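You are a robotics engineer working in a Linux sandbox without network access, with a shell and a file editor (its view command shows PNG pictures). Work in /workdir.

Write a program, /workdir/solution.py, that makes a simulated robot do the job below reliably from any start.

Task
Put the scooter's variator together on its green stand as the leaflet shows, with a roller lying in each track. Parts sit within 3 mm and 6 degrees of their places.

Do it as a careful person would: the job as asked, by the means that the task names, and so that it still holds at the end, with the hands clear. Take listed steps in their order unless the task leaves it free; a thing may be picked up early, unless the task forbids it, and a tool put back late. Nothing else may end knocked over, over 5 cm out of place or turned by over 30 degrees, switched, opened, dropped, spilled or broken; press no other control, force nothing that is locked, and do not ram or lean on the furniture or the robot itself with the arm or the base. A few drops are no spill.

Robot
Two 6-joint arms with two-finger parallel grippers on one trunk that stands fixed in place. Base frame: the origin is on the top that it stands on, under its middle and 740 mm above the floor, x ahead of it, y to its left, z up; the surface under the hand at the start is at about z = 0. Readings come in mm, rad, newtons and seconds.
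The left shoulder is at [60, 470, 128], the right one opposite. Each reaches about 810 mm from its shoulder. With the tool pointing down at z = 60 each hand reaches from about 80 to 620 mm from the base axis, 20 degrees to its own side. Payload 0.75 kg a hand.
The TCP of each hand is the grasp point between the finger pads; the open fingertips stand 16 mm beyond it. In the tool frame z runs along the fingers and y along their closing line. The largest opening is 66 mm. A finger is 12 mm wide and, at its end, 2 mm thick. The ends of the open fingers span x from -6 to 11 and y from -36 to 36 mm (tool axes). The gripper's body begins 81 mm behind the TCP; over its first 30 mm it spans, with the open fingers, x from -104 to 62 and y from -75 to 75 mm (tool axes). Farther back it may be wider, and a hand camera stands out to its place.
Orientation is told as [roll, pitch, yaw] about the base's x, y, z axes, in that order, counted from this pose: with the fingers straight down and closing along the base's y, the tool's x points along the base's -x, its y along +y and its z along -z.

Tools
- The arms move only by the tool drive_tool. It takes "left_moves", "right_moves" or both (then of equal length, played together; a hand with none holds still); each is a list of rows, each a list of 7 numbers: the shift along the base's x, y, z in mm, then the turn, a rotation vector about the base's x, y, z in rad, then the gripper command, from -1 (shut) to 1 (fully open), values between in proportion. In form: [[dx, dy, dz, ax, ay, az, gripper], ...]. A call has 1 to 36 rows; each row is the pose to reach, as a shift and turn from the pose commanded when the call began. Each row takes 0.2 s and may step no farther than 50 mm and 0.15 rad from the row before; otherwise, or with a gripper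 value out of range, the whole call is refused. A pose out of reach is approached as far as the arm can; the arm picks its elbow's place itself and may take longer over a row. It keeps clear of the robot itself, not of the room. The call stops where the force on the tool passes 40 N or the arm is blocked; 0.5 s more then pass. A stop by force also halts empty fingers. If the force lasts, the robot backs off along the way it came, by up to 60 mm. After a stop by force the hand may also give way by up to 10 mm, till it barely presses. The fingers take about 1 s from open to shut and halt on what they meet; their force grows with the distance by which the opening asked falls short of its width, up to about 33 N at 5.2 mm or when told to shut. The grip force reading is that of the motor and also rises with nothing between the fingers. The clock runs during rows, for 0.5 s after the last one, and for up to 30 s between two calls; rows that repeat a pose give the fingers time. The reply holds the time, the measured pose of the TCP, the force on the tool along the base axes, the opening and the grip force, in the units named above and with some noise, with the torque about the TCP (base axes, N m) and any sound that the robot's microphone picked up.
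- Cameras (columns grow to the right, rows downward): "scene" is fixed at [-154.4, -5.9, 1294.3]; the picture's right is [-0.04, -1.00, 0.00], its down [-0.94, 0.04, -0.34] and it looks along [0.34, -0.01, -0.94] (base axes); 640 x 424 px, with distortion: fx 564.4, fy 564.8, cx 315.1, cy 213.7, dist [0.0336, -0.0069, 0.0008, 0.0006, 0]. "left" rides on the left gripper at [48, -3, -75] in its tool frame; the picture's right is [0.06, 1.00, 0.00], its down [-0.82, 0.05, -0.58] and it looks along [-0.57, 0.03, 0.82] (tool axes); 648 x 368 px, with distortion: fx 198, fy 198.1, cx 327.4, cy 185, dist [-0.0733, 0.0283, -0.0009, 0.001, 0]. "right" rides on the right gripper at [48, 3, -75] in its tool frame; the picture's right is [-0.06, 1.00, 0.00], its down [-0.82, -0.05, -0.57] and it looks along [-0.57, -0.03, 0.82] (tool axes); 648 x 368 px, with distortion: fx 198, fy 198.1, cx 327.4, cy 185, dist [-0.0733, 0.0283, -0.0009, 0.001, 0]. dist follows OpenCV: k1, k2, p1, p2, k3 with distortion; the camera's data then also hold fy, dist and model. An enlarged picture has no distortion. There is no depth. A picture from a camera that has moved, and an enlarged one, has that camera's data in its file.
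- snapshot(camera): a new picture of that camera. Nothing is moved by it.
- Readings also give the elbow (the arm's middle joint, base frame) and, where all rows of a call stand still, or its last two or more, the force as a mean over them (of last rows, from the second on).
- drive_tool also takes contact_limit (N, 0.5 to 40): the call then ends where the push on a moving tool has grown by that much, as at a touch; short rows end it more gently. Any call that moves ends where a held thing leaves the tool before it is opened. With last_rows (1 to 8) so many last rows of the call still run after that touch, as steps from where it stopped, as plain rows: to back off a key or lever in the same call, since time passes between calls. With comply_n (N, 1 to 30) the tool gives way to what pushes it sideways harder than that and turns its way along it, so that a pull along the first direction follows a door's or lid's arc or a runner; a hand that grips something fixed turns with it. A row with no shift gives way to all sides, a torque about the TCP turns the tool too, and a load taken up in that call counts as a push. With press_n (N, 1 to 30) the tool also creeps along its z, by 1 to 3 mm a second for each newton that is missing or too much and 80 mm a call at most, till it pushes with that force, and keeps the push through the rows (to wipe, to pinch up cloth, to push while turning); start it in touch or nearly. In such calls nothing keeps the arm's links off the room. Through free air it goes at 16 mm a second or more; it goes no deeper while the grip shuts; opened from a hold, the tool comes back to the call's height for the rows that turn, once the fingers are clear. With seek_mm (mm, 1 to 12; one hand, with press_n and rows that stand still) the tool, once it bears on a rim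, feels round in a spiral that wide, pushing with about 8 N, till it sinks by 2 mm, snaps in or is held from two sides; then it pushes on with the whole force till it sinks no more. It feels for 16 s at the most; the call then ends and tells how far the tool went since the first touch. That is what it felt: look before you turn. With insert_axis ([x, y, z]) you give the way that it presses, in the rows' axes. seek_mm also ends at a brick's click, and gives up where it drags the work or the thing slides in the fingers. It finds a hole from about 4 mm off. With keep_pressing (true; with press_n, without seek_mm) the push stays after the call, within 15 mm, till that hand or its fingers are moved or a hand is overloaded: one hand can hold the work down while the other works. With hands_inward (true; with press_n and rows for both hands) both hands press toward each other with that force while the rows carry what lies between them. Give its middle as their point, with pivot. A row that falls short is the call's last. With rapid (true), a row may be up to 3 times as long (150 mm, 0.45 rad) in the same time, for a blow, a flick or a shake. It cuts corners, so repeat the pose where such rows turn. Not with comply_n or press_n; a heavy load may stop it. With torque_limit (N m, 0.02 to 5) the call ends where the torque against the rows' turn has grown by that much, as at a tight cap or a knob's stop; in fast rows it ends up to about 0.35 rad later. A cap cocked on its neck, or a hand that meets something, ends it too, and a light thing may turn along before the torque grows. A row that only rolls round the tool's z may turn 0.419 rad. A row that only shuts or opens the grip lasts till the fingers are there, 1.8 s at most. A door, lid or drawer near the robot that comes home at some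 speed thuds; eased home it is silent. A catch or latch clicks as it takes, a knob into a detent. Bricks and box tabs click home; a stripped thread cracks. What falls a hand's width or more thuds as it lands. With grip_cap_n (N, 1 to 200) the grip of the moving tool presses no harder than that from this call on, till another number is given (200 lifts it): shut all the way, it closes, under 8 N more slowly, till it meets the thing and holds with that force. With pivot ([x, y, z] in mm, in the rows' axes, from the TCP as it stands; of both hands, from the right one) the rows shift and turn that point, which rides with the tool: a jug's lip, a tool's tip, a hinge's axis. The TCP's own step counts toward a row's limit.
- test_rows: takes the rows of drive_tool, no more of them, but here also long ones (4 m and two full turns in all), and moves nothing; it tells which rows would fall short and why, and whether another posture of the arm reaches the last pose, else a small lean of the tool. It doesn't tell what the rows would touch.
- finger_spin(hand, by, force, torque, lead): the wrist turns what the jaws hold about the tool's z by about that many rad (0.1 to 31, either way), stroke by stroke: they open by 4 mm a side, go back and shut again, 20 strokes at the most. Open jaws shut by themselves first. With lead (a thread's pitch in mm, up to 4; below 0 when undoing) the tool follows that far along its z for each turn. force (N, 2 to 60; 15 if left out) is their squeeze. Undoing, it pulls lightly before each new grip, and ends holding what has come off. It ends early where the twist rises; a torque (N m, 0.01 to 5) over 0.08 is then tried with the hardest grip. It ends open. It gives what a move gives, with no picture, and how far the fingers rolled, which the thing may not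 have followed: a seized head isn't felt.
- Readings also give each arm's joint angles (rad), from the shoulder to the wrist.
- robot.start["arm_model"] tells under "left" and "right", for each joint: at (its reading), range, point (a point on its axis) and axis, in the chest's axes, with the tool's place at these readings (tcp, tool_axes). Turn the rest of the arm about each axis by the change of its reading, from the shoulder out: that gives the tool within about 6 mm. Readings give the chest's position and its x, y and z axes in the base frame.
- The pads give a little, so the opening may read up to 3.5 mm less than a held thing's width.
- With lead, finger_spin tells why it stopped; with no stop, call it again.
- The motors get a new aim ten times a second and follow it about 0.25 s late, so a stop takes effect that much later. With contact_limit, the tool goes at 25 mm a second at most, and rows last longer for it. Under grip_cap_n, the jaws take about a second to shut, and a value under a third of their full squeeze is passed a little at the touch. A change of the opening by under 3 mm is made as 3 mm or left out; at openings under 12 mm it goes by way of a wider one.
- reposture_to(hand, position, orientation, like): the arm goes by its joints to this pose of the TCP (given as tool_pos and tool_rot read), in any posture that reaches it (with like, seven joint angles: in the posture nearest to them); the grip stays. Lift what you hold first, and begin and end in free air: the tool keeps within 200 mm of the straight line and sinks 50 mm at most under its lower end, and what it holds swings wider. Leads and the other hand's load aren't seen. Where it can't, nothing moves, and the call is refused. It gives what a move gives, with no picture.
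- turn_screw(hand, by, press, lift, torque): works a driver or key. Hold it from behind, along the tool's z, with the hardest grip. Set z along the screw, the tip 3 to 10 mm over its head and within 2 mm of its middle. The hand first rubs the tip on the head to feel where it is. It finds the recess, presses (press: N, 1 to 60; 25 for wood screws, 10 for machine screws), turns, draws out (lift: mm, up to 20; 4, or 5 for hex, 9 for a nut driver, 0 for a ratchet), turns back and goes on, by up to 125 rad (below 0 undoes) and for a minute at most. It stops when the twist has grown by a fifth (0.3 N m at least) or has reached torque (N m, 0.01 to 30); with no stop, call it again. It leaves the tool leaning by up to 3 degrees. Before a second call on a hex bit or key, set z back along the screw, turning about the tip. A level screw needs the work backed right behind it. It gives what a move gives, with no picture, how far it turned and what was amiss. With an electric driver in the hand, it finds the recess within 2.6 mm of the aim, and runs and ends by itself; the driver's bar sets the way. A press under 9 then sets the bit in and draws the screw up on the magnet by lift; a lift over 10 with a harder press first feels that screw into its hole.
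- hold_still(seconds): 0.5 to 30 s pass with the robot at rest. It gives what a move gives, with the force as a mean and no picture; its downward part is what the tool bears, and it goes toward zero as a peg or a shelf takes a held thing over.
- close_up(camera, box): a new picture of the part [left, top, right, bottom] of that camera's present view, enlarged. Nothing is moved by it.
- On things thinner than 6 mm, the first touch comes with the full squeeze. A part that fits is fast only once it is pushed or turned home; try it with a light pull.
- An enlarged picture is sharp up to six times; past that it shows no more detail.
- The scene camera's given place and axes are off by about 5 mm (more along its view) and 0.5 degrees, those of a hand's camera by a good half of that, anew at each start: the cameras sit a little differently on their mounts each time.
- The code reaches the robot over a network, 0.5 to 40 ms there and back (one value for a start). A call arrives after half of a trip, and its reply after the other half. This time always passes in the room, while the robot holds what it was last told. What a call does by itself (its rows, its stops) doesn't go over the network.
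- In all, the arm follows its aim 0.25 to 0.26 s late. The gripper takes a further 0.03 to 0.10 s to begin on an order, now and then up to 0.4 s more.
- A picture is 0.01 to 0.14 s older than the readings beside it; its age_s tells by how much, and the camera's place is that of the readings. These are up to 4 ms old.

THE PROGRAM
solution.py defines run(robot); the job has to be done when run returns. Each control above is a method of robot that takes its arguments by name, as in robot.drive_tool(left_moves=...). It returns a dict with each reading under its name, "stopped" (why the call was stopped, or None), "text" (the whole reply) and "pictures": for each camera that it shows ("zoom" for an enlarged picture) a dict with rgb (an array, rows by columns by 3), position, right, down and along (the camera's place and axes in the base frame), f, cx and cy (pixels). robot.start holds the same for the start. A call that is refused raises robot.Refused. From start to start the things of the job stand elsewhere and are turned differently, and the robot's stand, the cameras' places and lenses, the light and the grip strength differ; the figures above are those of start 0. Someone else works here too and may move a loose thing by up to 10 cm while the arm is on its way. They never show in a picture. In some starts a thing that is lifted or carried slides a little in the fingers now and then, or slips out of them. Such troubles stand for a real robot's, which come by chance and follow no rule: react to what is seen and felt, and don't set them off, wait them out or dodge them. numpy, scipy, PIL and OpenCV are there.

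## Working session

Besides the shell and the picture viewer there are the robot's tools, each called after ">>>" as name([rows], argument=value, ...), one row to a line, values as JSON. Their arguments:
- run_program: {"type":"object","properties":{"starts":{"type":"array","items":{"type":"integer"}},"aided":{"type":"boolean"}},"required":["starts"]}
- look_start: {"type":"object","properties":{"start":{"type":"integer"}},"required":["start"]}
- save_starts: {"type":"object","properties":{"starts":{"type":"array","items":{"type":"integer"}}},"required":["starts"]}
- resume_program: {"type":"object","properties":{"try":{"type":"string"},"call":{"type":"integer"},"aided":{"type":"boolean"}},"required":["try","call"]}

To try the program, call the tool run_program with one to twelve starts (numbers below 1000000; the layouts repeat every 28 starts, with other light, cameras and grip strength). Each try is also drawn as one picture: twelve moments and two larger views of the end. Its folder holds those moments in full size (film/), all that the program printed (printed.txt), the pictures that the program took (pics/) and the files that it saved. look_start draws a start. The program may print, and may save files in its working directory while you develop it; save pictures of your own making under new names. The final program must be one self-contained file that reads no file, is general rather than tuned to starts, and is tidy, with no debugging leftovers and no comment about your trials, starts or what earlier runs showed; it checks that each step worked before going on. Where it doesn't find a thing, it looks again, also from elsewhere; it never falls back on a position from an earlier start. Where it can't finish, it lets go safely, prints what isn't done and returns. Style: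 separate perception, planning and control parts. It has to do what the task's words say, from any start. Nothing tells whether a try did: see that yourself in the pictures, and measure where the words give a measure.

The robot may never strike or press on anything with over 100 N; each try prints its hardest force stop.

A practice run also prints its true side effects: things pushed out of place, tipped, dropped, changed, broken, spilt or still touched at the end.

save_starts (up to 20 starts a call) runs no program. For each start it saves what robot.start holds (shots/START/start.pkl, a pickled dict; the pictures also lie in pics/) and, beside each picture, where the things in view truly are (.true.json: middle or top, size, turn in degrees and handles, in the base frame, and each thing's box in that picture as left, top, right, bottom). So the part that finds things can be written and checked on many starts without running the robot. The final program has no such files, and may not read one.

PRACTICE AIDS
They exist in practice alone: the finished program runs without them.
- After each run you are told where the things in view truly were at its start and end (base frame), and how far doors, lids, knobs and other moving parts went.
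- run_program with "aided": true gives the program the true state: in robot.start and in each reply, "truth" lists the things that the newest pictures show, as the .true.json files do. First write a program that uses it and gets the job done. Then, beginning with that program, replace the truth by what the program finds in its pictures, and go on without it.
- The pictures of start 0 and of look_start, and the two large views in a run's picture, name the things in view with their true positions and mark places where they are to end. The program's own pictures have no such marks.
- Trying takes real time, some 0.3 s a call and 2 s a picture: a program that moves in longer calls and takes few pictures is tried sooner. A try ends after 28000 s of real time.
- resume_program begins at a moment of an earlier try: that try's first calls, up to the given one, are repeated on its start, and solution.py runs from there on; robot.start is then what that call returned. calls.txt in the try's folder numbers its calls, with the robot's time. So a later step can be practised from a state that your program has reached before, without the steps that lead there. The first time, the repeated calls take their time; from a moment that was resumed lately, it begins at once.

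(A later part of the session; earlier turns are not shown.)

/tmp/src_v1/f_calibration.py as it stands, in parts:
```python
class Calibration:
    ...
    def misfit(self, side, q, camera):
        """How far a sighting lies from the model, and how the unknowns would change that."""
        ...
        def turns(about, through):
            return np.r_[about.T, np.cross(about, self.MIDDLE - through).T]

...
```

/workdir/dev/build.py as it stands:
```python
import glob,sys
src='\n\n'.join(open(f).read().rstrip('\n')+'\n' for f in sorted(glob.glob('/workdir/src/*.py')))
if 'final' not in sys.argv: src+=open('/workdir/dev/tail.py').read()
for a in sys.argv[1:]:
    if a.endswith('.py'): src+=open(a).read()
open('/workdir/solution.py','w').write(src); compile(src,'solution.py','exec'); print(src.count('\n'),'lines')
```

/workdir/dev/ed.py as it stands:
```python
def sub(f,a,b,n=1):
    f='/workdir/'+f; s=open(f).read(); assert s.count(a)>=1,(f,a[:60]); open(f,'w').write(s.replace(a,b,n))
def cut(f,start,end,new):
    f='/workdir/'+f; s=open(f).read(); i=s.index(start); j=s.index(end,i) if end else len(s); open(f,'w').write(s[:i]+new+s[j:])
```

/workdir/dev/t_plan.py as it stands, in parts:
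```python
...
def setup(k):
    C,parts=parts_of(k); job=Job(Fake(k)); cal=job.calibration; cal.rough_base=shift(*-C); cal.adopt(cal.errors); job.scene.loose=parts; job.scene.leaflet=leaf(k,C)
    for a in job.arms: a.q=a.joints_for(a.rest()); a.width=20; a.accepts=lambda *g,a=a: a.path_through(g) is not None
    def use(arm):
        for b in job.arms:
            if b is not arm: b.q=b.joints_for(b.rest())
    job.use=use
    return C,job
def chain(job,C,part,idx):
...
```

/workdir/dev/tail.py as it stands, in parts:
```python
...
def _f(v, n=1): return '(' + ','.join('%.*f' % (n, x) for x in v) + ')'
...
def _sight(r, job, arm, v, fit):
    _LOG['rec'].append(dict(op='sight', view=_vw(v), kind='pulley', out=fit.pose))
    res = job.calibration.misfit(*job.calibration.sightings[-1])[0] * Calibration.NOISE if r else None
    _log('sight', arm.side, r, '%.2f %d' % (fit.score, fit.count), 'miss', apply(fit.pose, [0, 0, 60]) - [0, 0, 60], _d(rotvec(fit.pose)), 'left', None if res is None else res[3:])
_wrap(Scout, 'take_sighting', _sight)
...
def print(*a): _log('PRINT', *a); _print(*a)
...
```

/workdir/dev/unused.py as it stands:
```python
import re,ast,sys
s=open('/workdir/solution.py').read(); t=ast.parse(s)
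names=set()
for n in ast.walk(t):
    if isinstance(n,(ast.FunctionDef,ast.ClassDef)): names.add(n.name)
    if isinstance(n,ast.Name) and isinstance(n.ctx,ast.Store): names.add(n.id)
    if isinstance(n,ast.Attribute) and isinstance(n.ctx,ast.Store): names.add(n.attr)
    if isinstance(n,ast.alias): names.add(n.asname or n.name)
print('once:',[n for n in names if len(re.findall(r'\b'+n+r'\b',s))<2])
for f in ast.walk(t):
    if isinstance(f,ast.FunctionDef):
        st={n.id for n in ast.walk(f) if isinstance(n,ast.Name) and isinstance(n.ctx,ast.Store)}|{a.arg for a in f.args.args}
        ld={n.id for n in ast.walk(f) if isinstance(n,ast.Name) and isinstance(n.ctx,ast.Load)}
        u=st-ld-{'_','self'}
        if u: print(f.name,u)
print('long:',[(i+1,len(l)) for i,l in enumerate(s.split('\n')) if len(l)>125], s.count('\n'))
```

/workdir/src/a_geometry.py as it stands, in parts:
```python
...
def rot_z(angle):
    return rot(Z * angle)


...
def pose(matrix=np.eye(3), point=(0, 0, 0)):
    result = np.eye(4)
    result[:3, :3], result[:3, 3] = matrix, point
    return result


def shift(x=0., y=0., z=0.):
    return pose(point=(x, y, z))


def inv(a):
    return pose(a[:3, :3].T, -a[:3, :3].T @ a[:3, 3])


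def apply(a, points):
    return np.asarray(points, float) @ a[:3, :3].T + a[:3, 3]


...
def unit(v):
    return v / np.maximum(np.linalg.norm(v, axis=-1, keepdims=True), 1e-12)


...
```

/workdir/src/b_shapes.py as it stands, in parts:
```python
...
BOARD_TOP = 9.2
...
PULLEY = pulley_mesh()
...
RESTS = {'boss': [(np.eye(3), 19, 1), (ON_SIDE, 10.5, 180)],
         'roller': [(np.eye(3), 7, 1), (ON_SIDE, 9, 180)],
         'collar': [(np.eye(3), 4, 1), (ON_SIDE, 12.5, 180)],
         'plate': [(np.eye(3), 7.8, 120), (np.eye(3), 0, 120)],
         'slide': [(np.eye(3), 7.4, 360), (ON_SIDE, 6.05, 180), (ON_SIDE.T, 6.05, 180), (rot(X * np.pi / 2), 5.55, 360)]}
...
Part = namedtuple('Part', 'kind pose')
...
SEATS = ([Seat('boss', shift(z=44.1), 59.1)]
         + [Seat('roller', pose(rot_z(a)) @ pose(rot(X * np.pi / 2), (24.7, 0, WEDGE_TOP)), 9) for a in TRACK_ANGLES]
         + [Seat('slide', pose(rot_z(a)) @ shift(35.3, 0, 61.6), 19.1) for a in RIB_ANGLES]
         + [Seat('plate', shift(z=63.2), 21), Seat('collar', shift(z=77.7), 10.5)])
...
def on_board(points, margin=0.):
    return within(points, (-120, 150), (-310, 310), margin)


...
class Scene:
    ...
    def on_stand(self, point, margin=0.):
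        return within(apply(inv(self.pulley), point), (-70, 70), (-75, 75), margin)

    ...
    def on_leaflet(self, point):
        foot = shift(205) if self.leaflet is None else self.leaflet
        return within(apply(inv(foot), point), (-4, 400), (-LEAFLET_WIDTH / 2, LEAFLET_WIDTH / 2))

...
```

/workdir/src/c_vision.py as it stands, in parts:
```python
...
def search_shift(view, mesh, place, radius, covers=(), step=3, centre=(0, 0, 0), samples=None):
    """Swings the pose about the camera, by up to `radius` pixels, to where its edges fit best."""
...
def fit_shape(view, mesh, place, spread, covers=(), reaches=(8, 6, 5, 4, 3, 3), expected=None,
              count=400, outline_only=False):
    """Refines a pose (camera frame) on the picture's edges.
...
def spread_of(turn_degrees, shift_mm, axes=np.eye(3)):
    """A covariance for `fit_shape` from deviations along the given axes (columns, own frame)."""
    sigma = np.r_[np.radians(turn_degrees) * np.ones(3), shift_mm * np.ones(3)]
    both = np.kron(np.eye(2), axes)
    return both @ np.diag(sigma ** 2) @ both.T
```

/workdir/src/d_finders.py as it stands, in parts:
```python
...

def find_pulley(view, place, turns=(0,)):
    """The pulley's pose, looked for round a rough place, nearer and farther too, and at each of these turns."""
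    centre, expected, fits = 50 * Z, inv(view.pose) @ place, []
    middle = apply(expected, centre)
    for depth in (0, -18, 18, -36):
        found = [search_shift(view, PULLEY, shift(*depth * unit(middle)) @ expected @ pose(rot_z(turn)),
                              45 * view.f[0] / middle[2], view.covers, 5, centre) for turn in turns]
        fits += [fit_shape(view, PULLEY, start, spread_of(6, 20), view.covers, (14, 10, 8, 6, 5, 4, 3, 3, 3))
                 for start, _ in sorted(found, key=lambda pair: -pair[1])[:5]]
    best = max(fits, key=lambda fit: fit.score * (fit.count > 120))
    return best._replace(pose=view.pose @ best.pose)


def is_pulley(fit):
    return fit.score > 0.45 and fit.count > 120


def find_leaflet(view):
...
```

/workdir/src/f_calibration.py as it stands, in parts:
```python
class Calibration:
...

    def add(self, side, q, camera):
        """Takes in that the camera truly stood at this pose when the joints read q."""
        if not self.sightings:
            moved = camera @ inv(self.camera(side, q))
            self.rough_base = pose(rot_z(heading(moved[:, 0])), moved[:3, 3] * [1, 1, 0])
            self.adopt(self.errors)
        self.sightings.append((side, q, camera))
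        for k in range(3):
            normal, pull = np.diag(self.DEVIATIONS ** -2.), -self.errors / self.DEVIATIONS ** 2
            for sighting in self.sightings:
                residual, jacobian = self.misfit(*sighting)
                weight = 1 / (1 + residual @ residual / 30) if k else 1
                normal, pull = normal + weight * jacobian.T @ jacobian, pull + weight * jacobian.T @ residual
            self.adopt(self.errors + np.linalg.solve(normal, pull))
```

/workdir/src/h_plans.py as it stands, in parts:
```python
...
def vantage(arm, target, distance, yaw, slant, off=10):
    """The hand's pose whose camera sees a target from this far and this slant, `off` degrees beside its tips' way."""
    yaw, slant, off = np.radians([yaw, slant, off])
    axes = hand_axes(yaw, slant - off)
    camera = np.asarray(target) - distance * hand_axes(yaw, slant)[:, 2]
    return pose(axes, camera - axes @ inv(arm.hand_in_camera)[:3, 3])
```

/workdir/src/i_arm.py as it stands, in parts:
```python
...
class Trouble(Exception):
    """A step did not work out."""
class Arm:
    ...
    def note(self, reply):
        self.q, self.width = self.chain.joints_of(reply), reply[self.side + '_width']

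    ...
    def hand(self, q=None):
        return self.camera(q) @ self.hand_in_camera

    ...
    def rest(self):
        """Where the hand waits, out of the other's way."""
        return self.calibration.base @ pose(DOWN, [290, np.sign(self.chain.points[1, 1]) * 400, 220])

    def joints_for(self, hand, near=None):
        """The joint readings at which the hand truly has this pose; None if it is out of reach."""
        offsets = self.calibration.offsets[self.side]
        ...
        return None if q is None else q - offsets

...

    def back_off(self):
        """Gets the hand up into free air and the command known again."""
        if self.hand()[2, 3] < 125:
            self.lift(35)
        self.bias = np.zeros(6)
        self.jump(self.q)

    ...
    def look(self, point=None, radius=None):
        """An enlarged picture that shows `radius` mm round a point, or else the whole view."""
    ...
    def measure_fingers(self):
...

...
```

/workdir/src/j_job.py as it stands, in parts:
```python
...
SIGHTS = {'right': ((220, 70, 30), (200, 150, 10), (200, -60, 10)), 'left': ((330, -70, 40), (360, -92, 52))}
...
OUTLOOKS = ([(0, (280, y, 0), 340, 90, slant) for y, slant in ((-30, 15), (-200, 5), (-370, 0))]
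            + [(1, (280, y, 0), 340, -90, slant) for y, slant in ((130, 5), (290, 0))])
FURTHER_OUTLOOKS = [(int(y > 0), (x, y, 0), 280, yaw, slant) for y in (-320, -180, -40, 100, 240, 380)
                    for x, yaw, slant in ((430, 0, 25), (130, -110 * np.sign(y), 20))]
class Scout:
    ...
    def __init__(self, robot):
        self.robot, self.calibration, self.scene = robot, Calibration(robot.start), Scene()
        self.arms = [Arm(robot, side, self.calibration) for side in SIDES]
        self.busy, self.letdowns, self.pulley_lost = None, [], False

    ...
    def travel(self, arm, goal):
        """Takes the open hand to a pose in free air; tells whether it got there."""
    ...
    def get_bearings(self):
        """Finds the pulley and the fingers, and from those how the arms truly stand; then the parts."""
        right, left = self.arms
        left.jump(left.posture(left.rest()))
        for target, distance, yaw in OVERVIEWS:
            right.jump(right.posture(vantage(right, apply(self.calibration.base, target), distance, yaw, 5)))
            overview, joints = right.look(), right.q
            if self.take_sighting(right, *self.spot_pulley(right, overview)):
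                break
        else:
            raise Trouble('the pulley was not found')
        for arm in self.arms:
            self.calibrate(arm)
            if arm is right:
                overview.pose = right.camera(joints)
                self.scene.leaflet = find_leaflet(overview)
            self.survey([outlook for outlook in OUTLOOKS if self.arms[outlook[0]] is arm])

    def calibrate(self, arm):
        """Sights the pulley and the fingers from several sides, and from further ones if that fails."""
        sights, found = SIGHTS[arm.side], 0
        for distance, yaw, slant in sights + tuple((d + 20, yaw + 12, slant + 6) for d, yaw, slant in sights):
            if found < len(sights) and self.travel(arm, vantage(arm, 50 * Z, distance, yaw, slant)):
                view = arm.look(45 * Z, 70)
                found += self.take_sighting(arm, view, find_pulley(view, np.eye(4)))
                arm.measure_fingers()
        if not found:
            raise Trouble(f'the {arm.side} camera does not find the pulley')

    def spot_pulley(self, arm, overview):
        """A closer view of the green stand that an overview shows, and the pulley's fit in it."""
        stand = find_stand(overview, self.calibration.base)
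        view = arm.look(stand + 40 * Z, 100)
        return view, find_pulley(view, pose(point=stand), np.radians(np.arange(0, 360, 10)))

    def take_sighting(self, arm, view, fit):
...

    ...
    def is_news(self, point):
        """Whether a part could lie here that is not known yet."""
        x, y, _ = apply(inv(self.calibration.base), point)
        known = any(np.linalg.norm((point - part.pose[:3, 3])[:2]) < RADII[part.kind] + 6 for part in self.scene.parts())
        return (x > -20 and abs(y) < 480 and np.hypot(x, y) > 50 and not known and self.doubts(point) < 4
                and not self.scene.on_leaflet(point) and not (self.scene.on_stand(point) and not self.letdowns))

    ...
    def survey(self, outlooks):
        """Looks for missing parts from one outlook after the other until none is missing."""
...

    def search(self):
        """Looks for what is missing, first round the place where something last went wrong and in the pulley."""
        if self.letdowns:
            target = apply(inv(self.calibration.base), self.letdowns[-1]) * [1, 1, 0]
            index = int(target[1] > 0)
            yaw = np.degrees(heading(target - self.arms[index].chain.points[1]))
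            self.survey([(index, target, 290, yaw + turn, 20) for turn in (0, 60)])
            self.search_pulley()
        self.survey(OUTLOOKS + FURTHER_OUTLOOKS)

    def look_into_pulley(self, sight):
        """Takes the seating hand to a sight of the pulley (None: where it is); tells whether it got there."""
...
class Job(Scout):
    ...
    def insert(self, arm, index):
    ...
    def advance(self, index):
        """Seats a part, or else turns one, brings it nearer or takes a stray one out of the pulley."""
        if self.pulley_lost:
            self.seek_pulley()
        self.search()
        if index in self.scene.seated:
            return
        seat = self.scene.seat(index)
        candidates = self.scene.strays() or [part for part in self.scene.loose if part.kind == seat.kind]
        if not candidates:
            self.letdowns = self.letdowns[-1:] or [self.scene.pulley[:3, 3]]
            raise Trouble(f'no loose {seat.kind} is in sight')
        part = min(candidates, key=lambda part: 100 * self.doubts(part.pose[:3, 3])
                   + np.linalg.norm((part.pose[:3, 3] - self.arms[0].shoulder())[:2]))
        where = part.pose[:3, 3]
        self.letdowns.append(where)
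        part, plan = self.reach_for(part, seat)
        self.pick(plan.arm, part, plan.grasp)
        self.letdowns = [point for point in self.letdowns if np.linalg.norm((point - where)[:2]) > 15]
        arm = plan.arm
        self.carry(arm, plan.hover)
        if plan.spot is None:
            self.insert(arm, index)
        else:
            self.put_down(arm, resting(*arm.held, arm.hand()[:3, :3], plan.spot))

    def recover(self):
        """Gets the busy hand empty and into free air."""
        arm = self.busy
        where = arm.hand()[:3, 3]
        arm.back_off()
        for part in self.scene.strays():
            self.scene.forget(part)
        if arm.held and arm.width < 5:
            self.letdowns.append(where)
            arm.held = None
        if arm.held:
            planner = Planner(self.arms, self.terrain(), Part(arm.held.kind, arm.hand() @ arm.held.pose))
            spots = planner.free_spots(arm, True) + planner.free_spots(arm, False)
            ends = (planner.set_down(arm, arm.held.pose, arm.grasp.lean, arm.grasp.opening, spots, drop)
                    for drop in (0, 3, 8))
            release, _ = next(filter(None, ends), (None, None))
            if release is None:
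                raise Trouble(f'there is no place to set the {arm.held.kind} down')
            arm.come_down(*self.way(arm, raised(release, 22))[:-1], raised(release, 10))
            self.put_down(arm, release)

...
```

View /workdir/runs/028_start221/film.png

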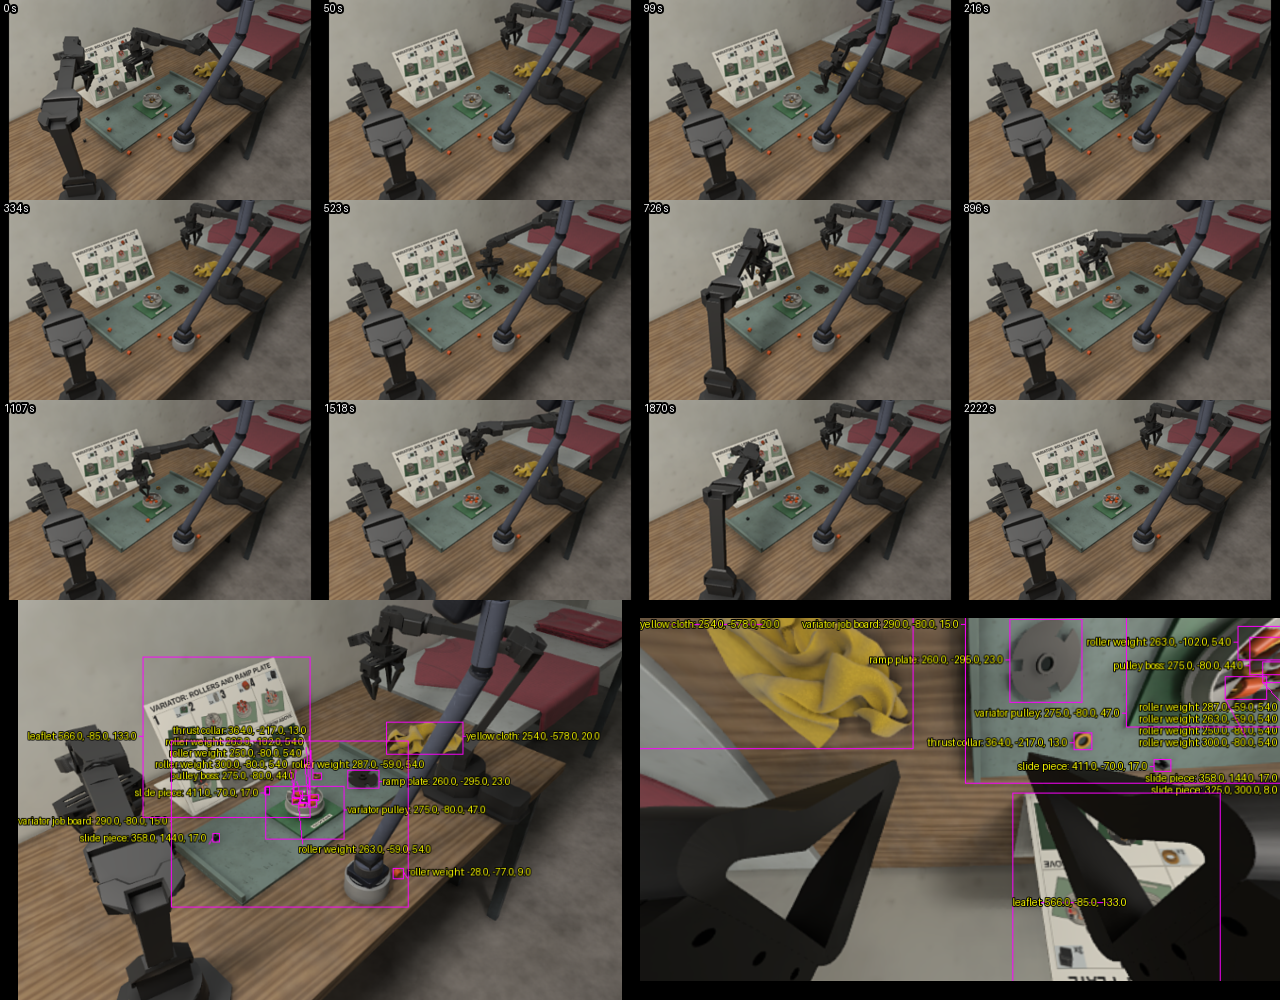

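```bash
cd /workdir/dev && cat > /tmp/e.py <<'E'
import sys; sys.path.insert(0,'/workdir/dev')
from ed import *
sub('src/j_job.py','''x > -20 and abs(y) < 480''','''x > -110 and abs(y) < 540''')
sub('src/j_job.py','''            overview, joints = right.look(), right.q
''','''            right.settle()
            overview, joints = right.look(), right.q
''')
sub('src/i_arm.py','''    def back_off(self):''','''    def settle(self):
        """Waits for the arm, which after a wide move comes to rest later than its readings do."""
        self.note(self.robot.hold_still(seconds=3))

    def back_off(self):''')
cut('src/j_job.py','''    def calibrate(self, arm):''','''    def spot_pulley''','''    def calibrate(self, arm):
        """Sights the pulley and the fingers from several sides, and from further ones till enough sightings agree."""
        sights, calibration = SIGHTS[arm.side], self.calibration
        wanted = len(sights) + (arm is self.arms[0])
        for distance, yaw, slant in sights + tuple((d + 20, yaw + 12, slant + 6) for d, yaw, slant in sights):
            if calibration.agreeing(arm.side) < wanted and self.travel(arm, vantage(arm, 50 * Z, distance, yaw, slant)):
                view = arm.look(45 * Z, 70)
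                self.take_sighting(arm, view, find_pulley(view, np.eye(4)))
                arm.measure_fingers()
        if calibration.agreeing(arm.side) < wanted - 1:
            raise Trouble(f'the {arm.side} camera does not make out the pulley')

''')
sub('src/f_calibration.py','''    def add(self''','''    def agreeing(self, side):
        """How many of an arm's sightings the model accounts for."""
        return sum(np.linalg.norm(self.misfit(*sighting)[0]) < 8 for sighting in self.sightings if sighting[0] == side)

    def add(self''')
sub('src/f_calibration.py','for k in range(3):','for k in range(8):')
cut('src/d_finders.py','def find_pulley(','def is_pulley','''def find_pulley(view, place, turns=(0,)):
    """The pulley's pose, looked for round a rough place, nearer and farther too, and at each of these turns."""
    centre, expected, starts = 50 * Z, inv(view.pose) @ place, []
    middle = apply(expected, centre)
    for depth in (0, -18, 18, -36):
        found = [search_shift(view, PULLEY, shift(*depth * unit(middle)) @ expected @ pose(rot_z(turn)),
                              45 * view.f[0] / middle[2], view.covers, 5, centre) for turn in turns]
        starts += [start for start, _ in sorted(found, key=lambda pair: -pair[1])[:5]]
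    for _ in range(3):
        fits = [fit_shape(view, PULLEY, start, spread_of(6, 20), view.covers, (14, 10, 8, 6, 5, 4, 3, 3, 3))
                for start in starts]
        best = max(fits, key=lambda fit: fit.score * (fit.count > 120))
        starts = [best.pose]
    return best._replace(pose=view.pose @ best.pose)


''')
sub('src/j_job.py','''        self.search()
        if index in self.scene.seated:
''','''        if not self.searched or all(part.kind != SEATS[index].kind for part in self.scene.loose):
            self.search()
        if index in self.scene.seated:
''')
sub('src/j_job.py','''        self.survey(OUTLOOKS + FURTHER_OUTLOOKS)
''','''        self.survey(OUTLOOKS + FURTHER_OUTLOOKS)
        self.searched = True
''')
sub('src/j_job.py','''self.busy, self.letdowns, self.pulley_lost = None, [], False''','''self.busy, self.letdowns, self.pulley_lost, self.searched = None, [], False, False''')
sub('src/j_job.py','''        arm = self.busy
        where = arm.hand()[:3, 3]
''','''        arm, self.searched = self.busy, False
        where = arm.hand()[:3, 3]
''')
sub('dev/tail.py',"""'left', None if res is None else res[3:])""","""'left', None if res is None else res[3:], 'all', _f([np.linalg.norm(job.calibration.misfit(*s)[0]) for s in job.calibration.sightings]))""")
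E
python /tmp/e.py && python build.py final && python unused.py && cat > t_map.py <<'E'
from t_plan import *
k=int(sys.argv[1]); kind=sys.argv[2]; xs=eval(sys.argv[3]); ys=eval(sys.argv[4]); C,job=setup(k); rng=np.random.default_rng(1)
idx={'boss':0,'roller':1,'slide':7,'plate':10,'collar':11}[kind]
for x in xs:
    s=''
    for y in ys:
        p=np.array([x,y,0.])-C
        if np.hypot(x,y)<62 or job.scene.on_stand(p,12) or job.scene.on_leaflet(p+[12,0,0]) or min(np.hypot(x-60,y-470),np.hypot(x-60,y+470))<135 or (on_board(p,12) and not on_board(p,-14)): s+='%-14s'%'.'; continue
        M,lift,_=RESTS[kind][int(sys.argv[5])]
        part=Part(kind,pose(rot_z(rng.uniform(0,6.28))@M,p+[0,0,lift+BOARD_TOP*on_board(p)])); job.scene.loose=[part]; job.scene.seated=set(range(idx))
        for a in job.arms: a.q=a.joints_for(a.rest())
        r=chain(job,C,part,idx); s+='%-14s'%('FAIL' if 'FAIL' in r else r.replace(' ','')[:13])
    print('%4d'%x,s,flush=True)
E
(OMP_NUM_THREADS=1 python t_map.py 25 roller "(-60,-30,0,30,60)" "(-300,-200,-120,-75,-40,0,40,75,120,200,300)" 1 > /tmp/m1.txt &); OMP_NUM_THREADS=1 timeout 550 python t_map.py 25 boss "(-30,0,30,60)" "(-300,-200,-120,-75,-40,0,40,75,120,200,300)" 0; echo; cat /tmp/m1.txt
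```

```text
2005 lines
once: ['run']
long: [] 2005
 -30 b             b             b             R-20b         .             .             .             L-20b         Lb            Lb            Lb            
   0 b             b             b             R-20b         .             .             .             L-30b         Lb            Lb            Lb            
  30 b             b             b             R-20b         .             .             .             L-20b         Lb            Lb            Lb            
  60 b             b             b             R+10b         R-20b         .             R-20b         L+10b         L-10b         L-10b         L-10b         
```

```bash
cd /workdir/dev && sleep 20; cat /tmp/m1.txt; (OMP_NUM_THREADS=1 python t_map.py 25 slide "(380,430,480,510,540,570)" "(-400,-330,-250,-150,-50,50,150,230,300,380,430)" 0 > /tmp/m2.txt &); OMP_NUM_THREADS=1 timeout 500 python t_map.py 4 slide "(380,430,480,510,540,570,600)" "(-400,-330,-250,-150,-50,50,150,210,300,380,430)" 0; echo; cat /tmp/m2.txt
```

```text
 380 s             s             .             .             s             Ls            L+20s         Ls            Ls            Ls            Ls            
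 430 s             s             s             s             s             Ls            L-10s         Ls            Ls            Ls            Ls            
 480 .             .             .             .             .             .             L+10s         Ls            Ls            Ls            Ls            
 510 .             .             .             .             .             L+30s         Ls            Ls            Ls            Ls            Ls            
 540 .             .             .             .             .             L+30s         Ls            Ls            Ls            Ls            Ls            
 570 .             .             .             .             .             L+40s         L+20s         L+10s         Ls            Ls            Ls            
 600 .             .             .             .             .             L+50s         L+20s         L+20s         L+10s         Ls            Ls            

 380 .             s             s             s             s             Ls            Ls            .             Ls            Ls            Ls            
 430 .             .             .             .             .             .             .             .             Ls            Ls            Ls            
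 480 s             R-20s         .             .             .             .             L+20s         Ls            Ls            Ls            Ls            
 510 s             R-30s         .             .             .             .             L-30s         Ls            Ls            Ls            Ls            
 540 s             R-30s         .             .             .             .             FAIL          Ls            Ls            Ls            Ls            
 570 s             R-40s         .             .             .             .             FAIL          Ls            Ls            Ls            Ls            
```

```bash
cd /workdir/dev && cat /tmp/m1.txt; pgrep -fa t_map; OMP_NUM_THREADS=1 timeout 500 python t_map.py 25 roller "(-60,-30,0,30,60)" "(-300,-200,-120,-75,-40,0,40,75,120,200,300)" 1
```

```text
 -60 r             r             r             r-30          FAIL          .             L+50r         L+40r         Lr            Lr            Lr            
 -30 r             r             r             r+50          .             .             .             L-30r         L-10r         r+45*         Lr            
   0 r             r             r-30          FAIL          .             .             .             FAIL          L+10r         Lr            Lr            
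  30 r             r             r             R-30r         .             .             .             R-30*r        Lr            r+40          Lr            
  60 r             r             r+10          r-20          R-30r         .             R-30r         r+45          r+10          r+40          L-10r         
```

```bash
cd /workdir && pkill -f t_map; python dev/build.py && wc -l solution.py src/*.py && cat dev/tail.py | head -120
```

```text
2092 lines
  2092 solution.py
     9 src/0_head.py
   155 src/a_geometry.py
   162 src/b_shapes.py
   210 src/c_vision.py
   269 src/d_finders.py
    79 src/e_chain.py
    71 src/f_calibration.py
    63 src/g_terrain.py
   253 src/h_plans.py
   295 src/i_arm.py
   419 src/j_job.py
  4077 total


# ================= DEV TAIL =================
import time as _t, pickle as _p, traceback as _tb, sys as _sys
np.set_printoptions(precision=2, suppress=True, linewidth=220)
_LOG = {'t0': _t.time(), 'n': 0, 'time': 0, 'rec': []}
def _log(*a):
    with open('log.txt', 'a') as f: f.write('%3d %5.0f ' % (_LOG['n'], _LOG['time']) + ' '.join(str(x) for x in a) + '\n')
class _Spy:
    def __init__(s, r): s._r = r; s.start = r.start; s.Refused = r.Refused
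    def __getattr__(s, n):
        f = getattr(s._r, n)
        def g(**k):
            _LOG['n'] += 1
            r = f(**k)
            _LOG['time'] = r.get('time_s', _LOG['time']); _LOG['last'] = r
            if r.get('stopped'): _log('STOPPED', r['stopped'])
            if n == 'test_rows' and 'every row is in reach' not in r['text']: _log('test_rows', r['text'].split('(')[-1][:90].replace('\n', ' | '))
            snd = [l for l in r.get('text', '').split('\n') if 'sound' in l.lower() or 'heard' in l.lower()]
            if snd: _log('SOUND', snd)
            return r
        return g
def _vw(v): return dict(n=v.n, pose=v.pose, f=v.f, centre=v.centre, dist=v.dist, width=v.width, hic=v.covers[0][1])
def _wrap(owner, name, after):
    f = getattr(owner, name) if isinstance(owner, type) else owner[name]
    def g(*a, **k):
        r = f(*a, **k); after(r, *a, **k); return r
    setattr(owner, name, g) if isinstance(owner, type) else owner.__setitem__(name, g)
def _f(v, n=1): return '(' + ','.join('%.*f' % (n, x) for x in v) + ')'
def _d(a): return np.degrees(a)
def _parts(o): return [(next((k for k, m in MESHES.items() if m is b[0]), 'pulley'), b[1]) for b in o]
def _look(v, arm, *a): v.n = _LOG['n']; v.width = arm.width; _LOG['view'] = v
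_wrap(Arm, 'look', _look)
def _rec(r, v, kind, spot, scene, known=None):
    _LOG['rec'].append(dict(op='rec', view=_vw(v), kind=kind, spot=spot, known=known, out=r and r.pose, others=_parts(scene.bodies())))
    _log('rec' if known is None else 'hov', kind, _f(spot, 0), '->', None if r is None else (_f(r.pose[:3, 3]) + ' z' + _f(r.pose[:3, 2]) + ' yaw %.0f' % _d(heading(r.pose[:, 0]))), 'fit %.2f %d col %.2f' % _LOG['fit'])
_wrap(globals(), 'recognise', _rec)
_wrap(globals(), 'is_part', lambda r, c, fit: _LOG.__setitem__('fit', (fit.score, fit.count, c) if fit else (0, 0, 0)))
def _held(r, v, kind, hand, exp, others, rad):
    _LOG['rec'].append(dict(op='held', view=_vw(v), kind=kind, hand=hand, exp=exp, out=None if r is None else hand @ r))
    _log('held' + '@' * bool(others), kind, None if r is None else ('d' + _f(r[:3, 3] - exp[:3, 3]) + ' turn' + _f(_d(rotvec(r @ inv(exp))))), 'w', v.width, 'best %.2f' % max(_LOG['m'][-(2 if kind == 'roller' else 6):]))
_wrap(globals(), 'find_held', _held)
_wrap(globals(), 'match', lambda r, *a, **k: (_LOG.setdefault('m', []).append(r.score), _LOG.__setitem__('mf', r), _LOG.setdefault('mfs', []).append(r)))
def _seated(r, v, seat, others):
    f = max(_LOG['mfs'][-2:], key=lambda f: f.score); _LOG['rec'].append(dict(op='seat', view=_vw(v), kind=seat.kind, seat=seat.pose, out=f.pose, ok=r, others=_parts(others)))
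    _log('seat', seat.kind, r, _f(pose_step(inv(seat.pose) @ f.pose)[3:]), _f(_d(rotvec(inv(seat.pose) @ f.pose))), 'best %.2f n %d' % (f.score, f.count))
_wrap(globals(), 'is_seated', _seated)
def _stray(r, v, kind, spot, scene, known=None):
    _LOG['rec'].append(dict(op='stray', view=_vw(v), kind=kind, spot=spot, known=known, out=r and r.pose, others=_parts(scene.bodies()), seated=set(scene.seated)))
    _log('stray' if known is None else 'hovstray', kind, _f(spot, 0), '->', None if r is None else (_f(r.pose[:3, 3]) + ' z' + _f(r.pose[:3, 2])), 'fit %.2f %d col %.2f' % _LOG['fit'])
_wrap(globals(), 'find_stray', _stray)
def _again(r, v, part, scene):
    if on_pulley(part.pose[:3, 3]): _LOG['fit'] = (_LOG['refit'].score, _LOG['refit'].count, 0); _stray(r, v, part.kind, part.pose[:3, 3], scene, part.pose)
_wrap(globals(), 'find_again', _again); _wrap(globals(), 'refit', lambda r, *a: _LOG.__setitem__('refit', r))
def _leaf(r, v): _LOG['rec'].append(dict(op='leaf', view=_vw(v), out=r)); _log('leaflet', None if r is None else (r[:2, 3], _d(rotvec(r))[2]))
_wrap(globals(), 'find_leaflet', _leaf)
_wrap(globals(), 'find_fingers', lambda r, *a: _log('fingers %.2f' % r.score, inv(r.pose)[:3, 3]))
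def _sight(r, job, arm, v, fit):
    _LOG['rec'].append(dict(op='sight', view=_vw(v), kind='pulley', out=fit.pose))
    res = job.calibration.misfit(*job.calibration.sightings[-1])[0] * Calibration.NOISE if r else None
    _log('sight', arm.side, r, '%.2f %d' % (fit.score, fit.count), 'miss', apply(fit.pose, [0, 0, 60]) - [0, 0, 60], _d(rotvec(fit.pose)), 'left', None if res is None else res[3:], 'all', _f([np.linalg.norm(job.calibration.misfit(*s)[0]) for s in job.calibration.sightings]))
_wrap(Scout, 'take_sighting', _sight)
def _fp(r, job, arm):
    f = _LOG['mf']; _LOG['rec'].append(dict(op='sight', view=_vw(_LOG['view']), kind='pulley', out=f.pose))
    _log(' pulley', _f(job.scene.pulley[:3, 3]), '%.1f' % _d(heading(job.scene.pulley[:, 0])), '%.2f %d' % (f.score, f.count))
_wrap(Scout, 'follow_pulley', _fp)
def _plan(r, job, part, seat, *a):
    p = r[0]; _log('PLAN', part.kind, p.arm.side, 'lean %.0f open %.0f cost %.2f' % (_d(p.grasp.lean), p.grasp.opening, p.grasp.cost), 'tips', _f(p.grasp.hand[:3, 3], 0), 'spot', p.spot is not None and _f(p.spot, 0), 'way', len(r[1]))
_wrap(Job, 'choose_plan', _plan)
_wrap(Arm, 'come_down', lambda r, arm, *g: _log(' down', _f(arm.hand()[:3, 3] - g[-1][:3, 3]), 'bias', _f(arm.bias * 1000, 0)))
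def _st(name): return lambda r, arm, g, p, *a: _log(' ' + name, _f(apply(arm.hand(), p) - apply(g, p)), 'z %.1f' % arm.hand()[2, 3], 'F', _f(_LOG['last'][arm.side + '_force'], 0))
_wrap(Arm, 'align', lambda r, arm, g, p, tol, over=0: _log(' align', _f(arm.miss(g, p, arm.dipped(arm.height_over(g, p) * (over > 0)))), '%.1f' % arm.height_over(g, p), _f(_d(rotvec(arm.hand() @ inv(g))))))
_wrap(Arm, 'trim', lambda r, arm, g, p, q: _log(' trim', _f(arm.miss(g, p, np.r_[q[:3], arm.q[3:]]), 2)))
_wrap(Arm, 'lower', _st('lower')); _wrap(Arm, 'dip', _st('dip'))
def _sw(r, arm, q, swing, pace, count):
    if pace < 3: _log(' SWAY', swing, 'z %.1f' % arm.hand()[2, 3], _f((arm.hand() - arm.hand(q))[:3, 3]))
_wrap(Arm, 'sway', _sw)
_wrap(Job, 'push_home', lambda r, job, arm, seat, rel: _log(' HOME', seat.kind, r))
_wrap(Arm, 'send', lambda r, arm, c: _LOG.setdefault('sends', []).append((_LOG['n'], arm.side, np.array(c), arm.q, arm.bias.copy(), np.r_[_LOG['last'][arm.side + '_moment'], _LOG['last'][arm.side + '_force']])))
_wrap(Arm, 'grip', lambda r, arm, o: _log(' grip %.1f -> %.1f' % (o, arm.width)))
_print = print
def print(*a): _log('PRINT', *a); _print(*a)
_run = run
def run(robot):
    try: _run(_Spy(robot))
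    except Exception: _log(_tb.format_exc()); _print(_tb.format_exc()[-700:])
    _p.dump(_LOG['rec'], open('rec.pkl', 'wb')); _p.dump(_LOG.get('sends'), open('sends.pkl', 'wb')); _log('END real %.0f' % (_t.time() - _LOG['t0']))
```

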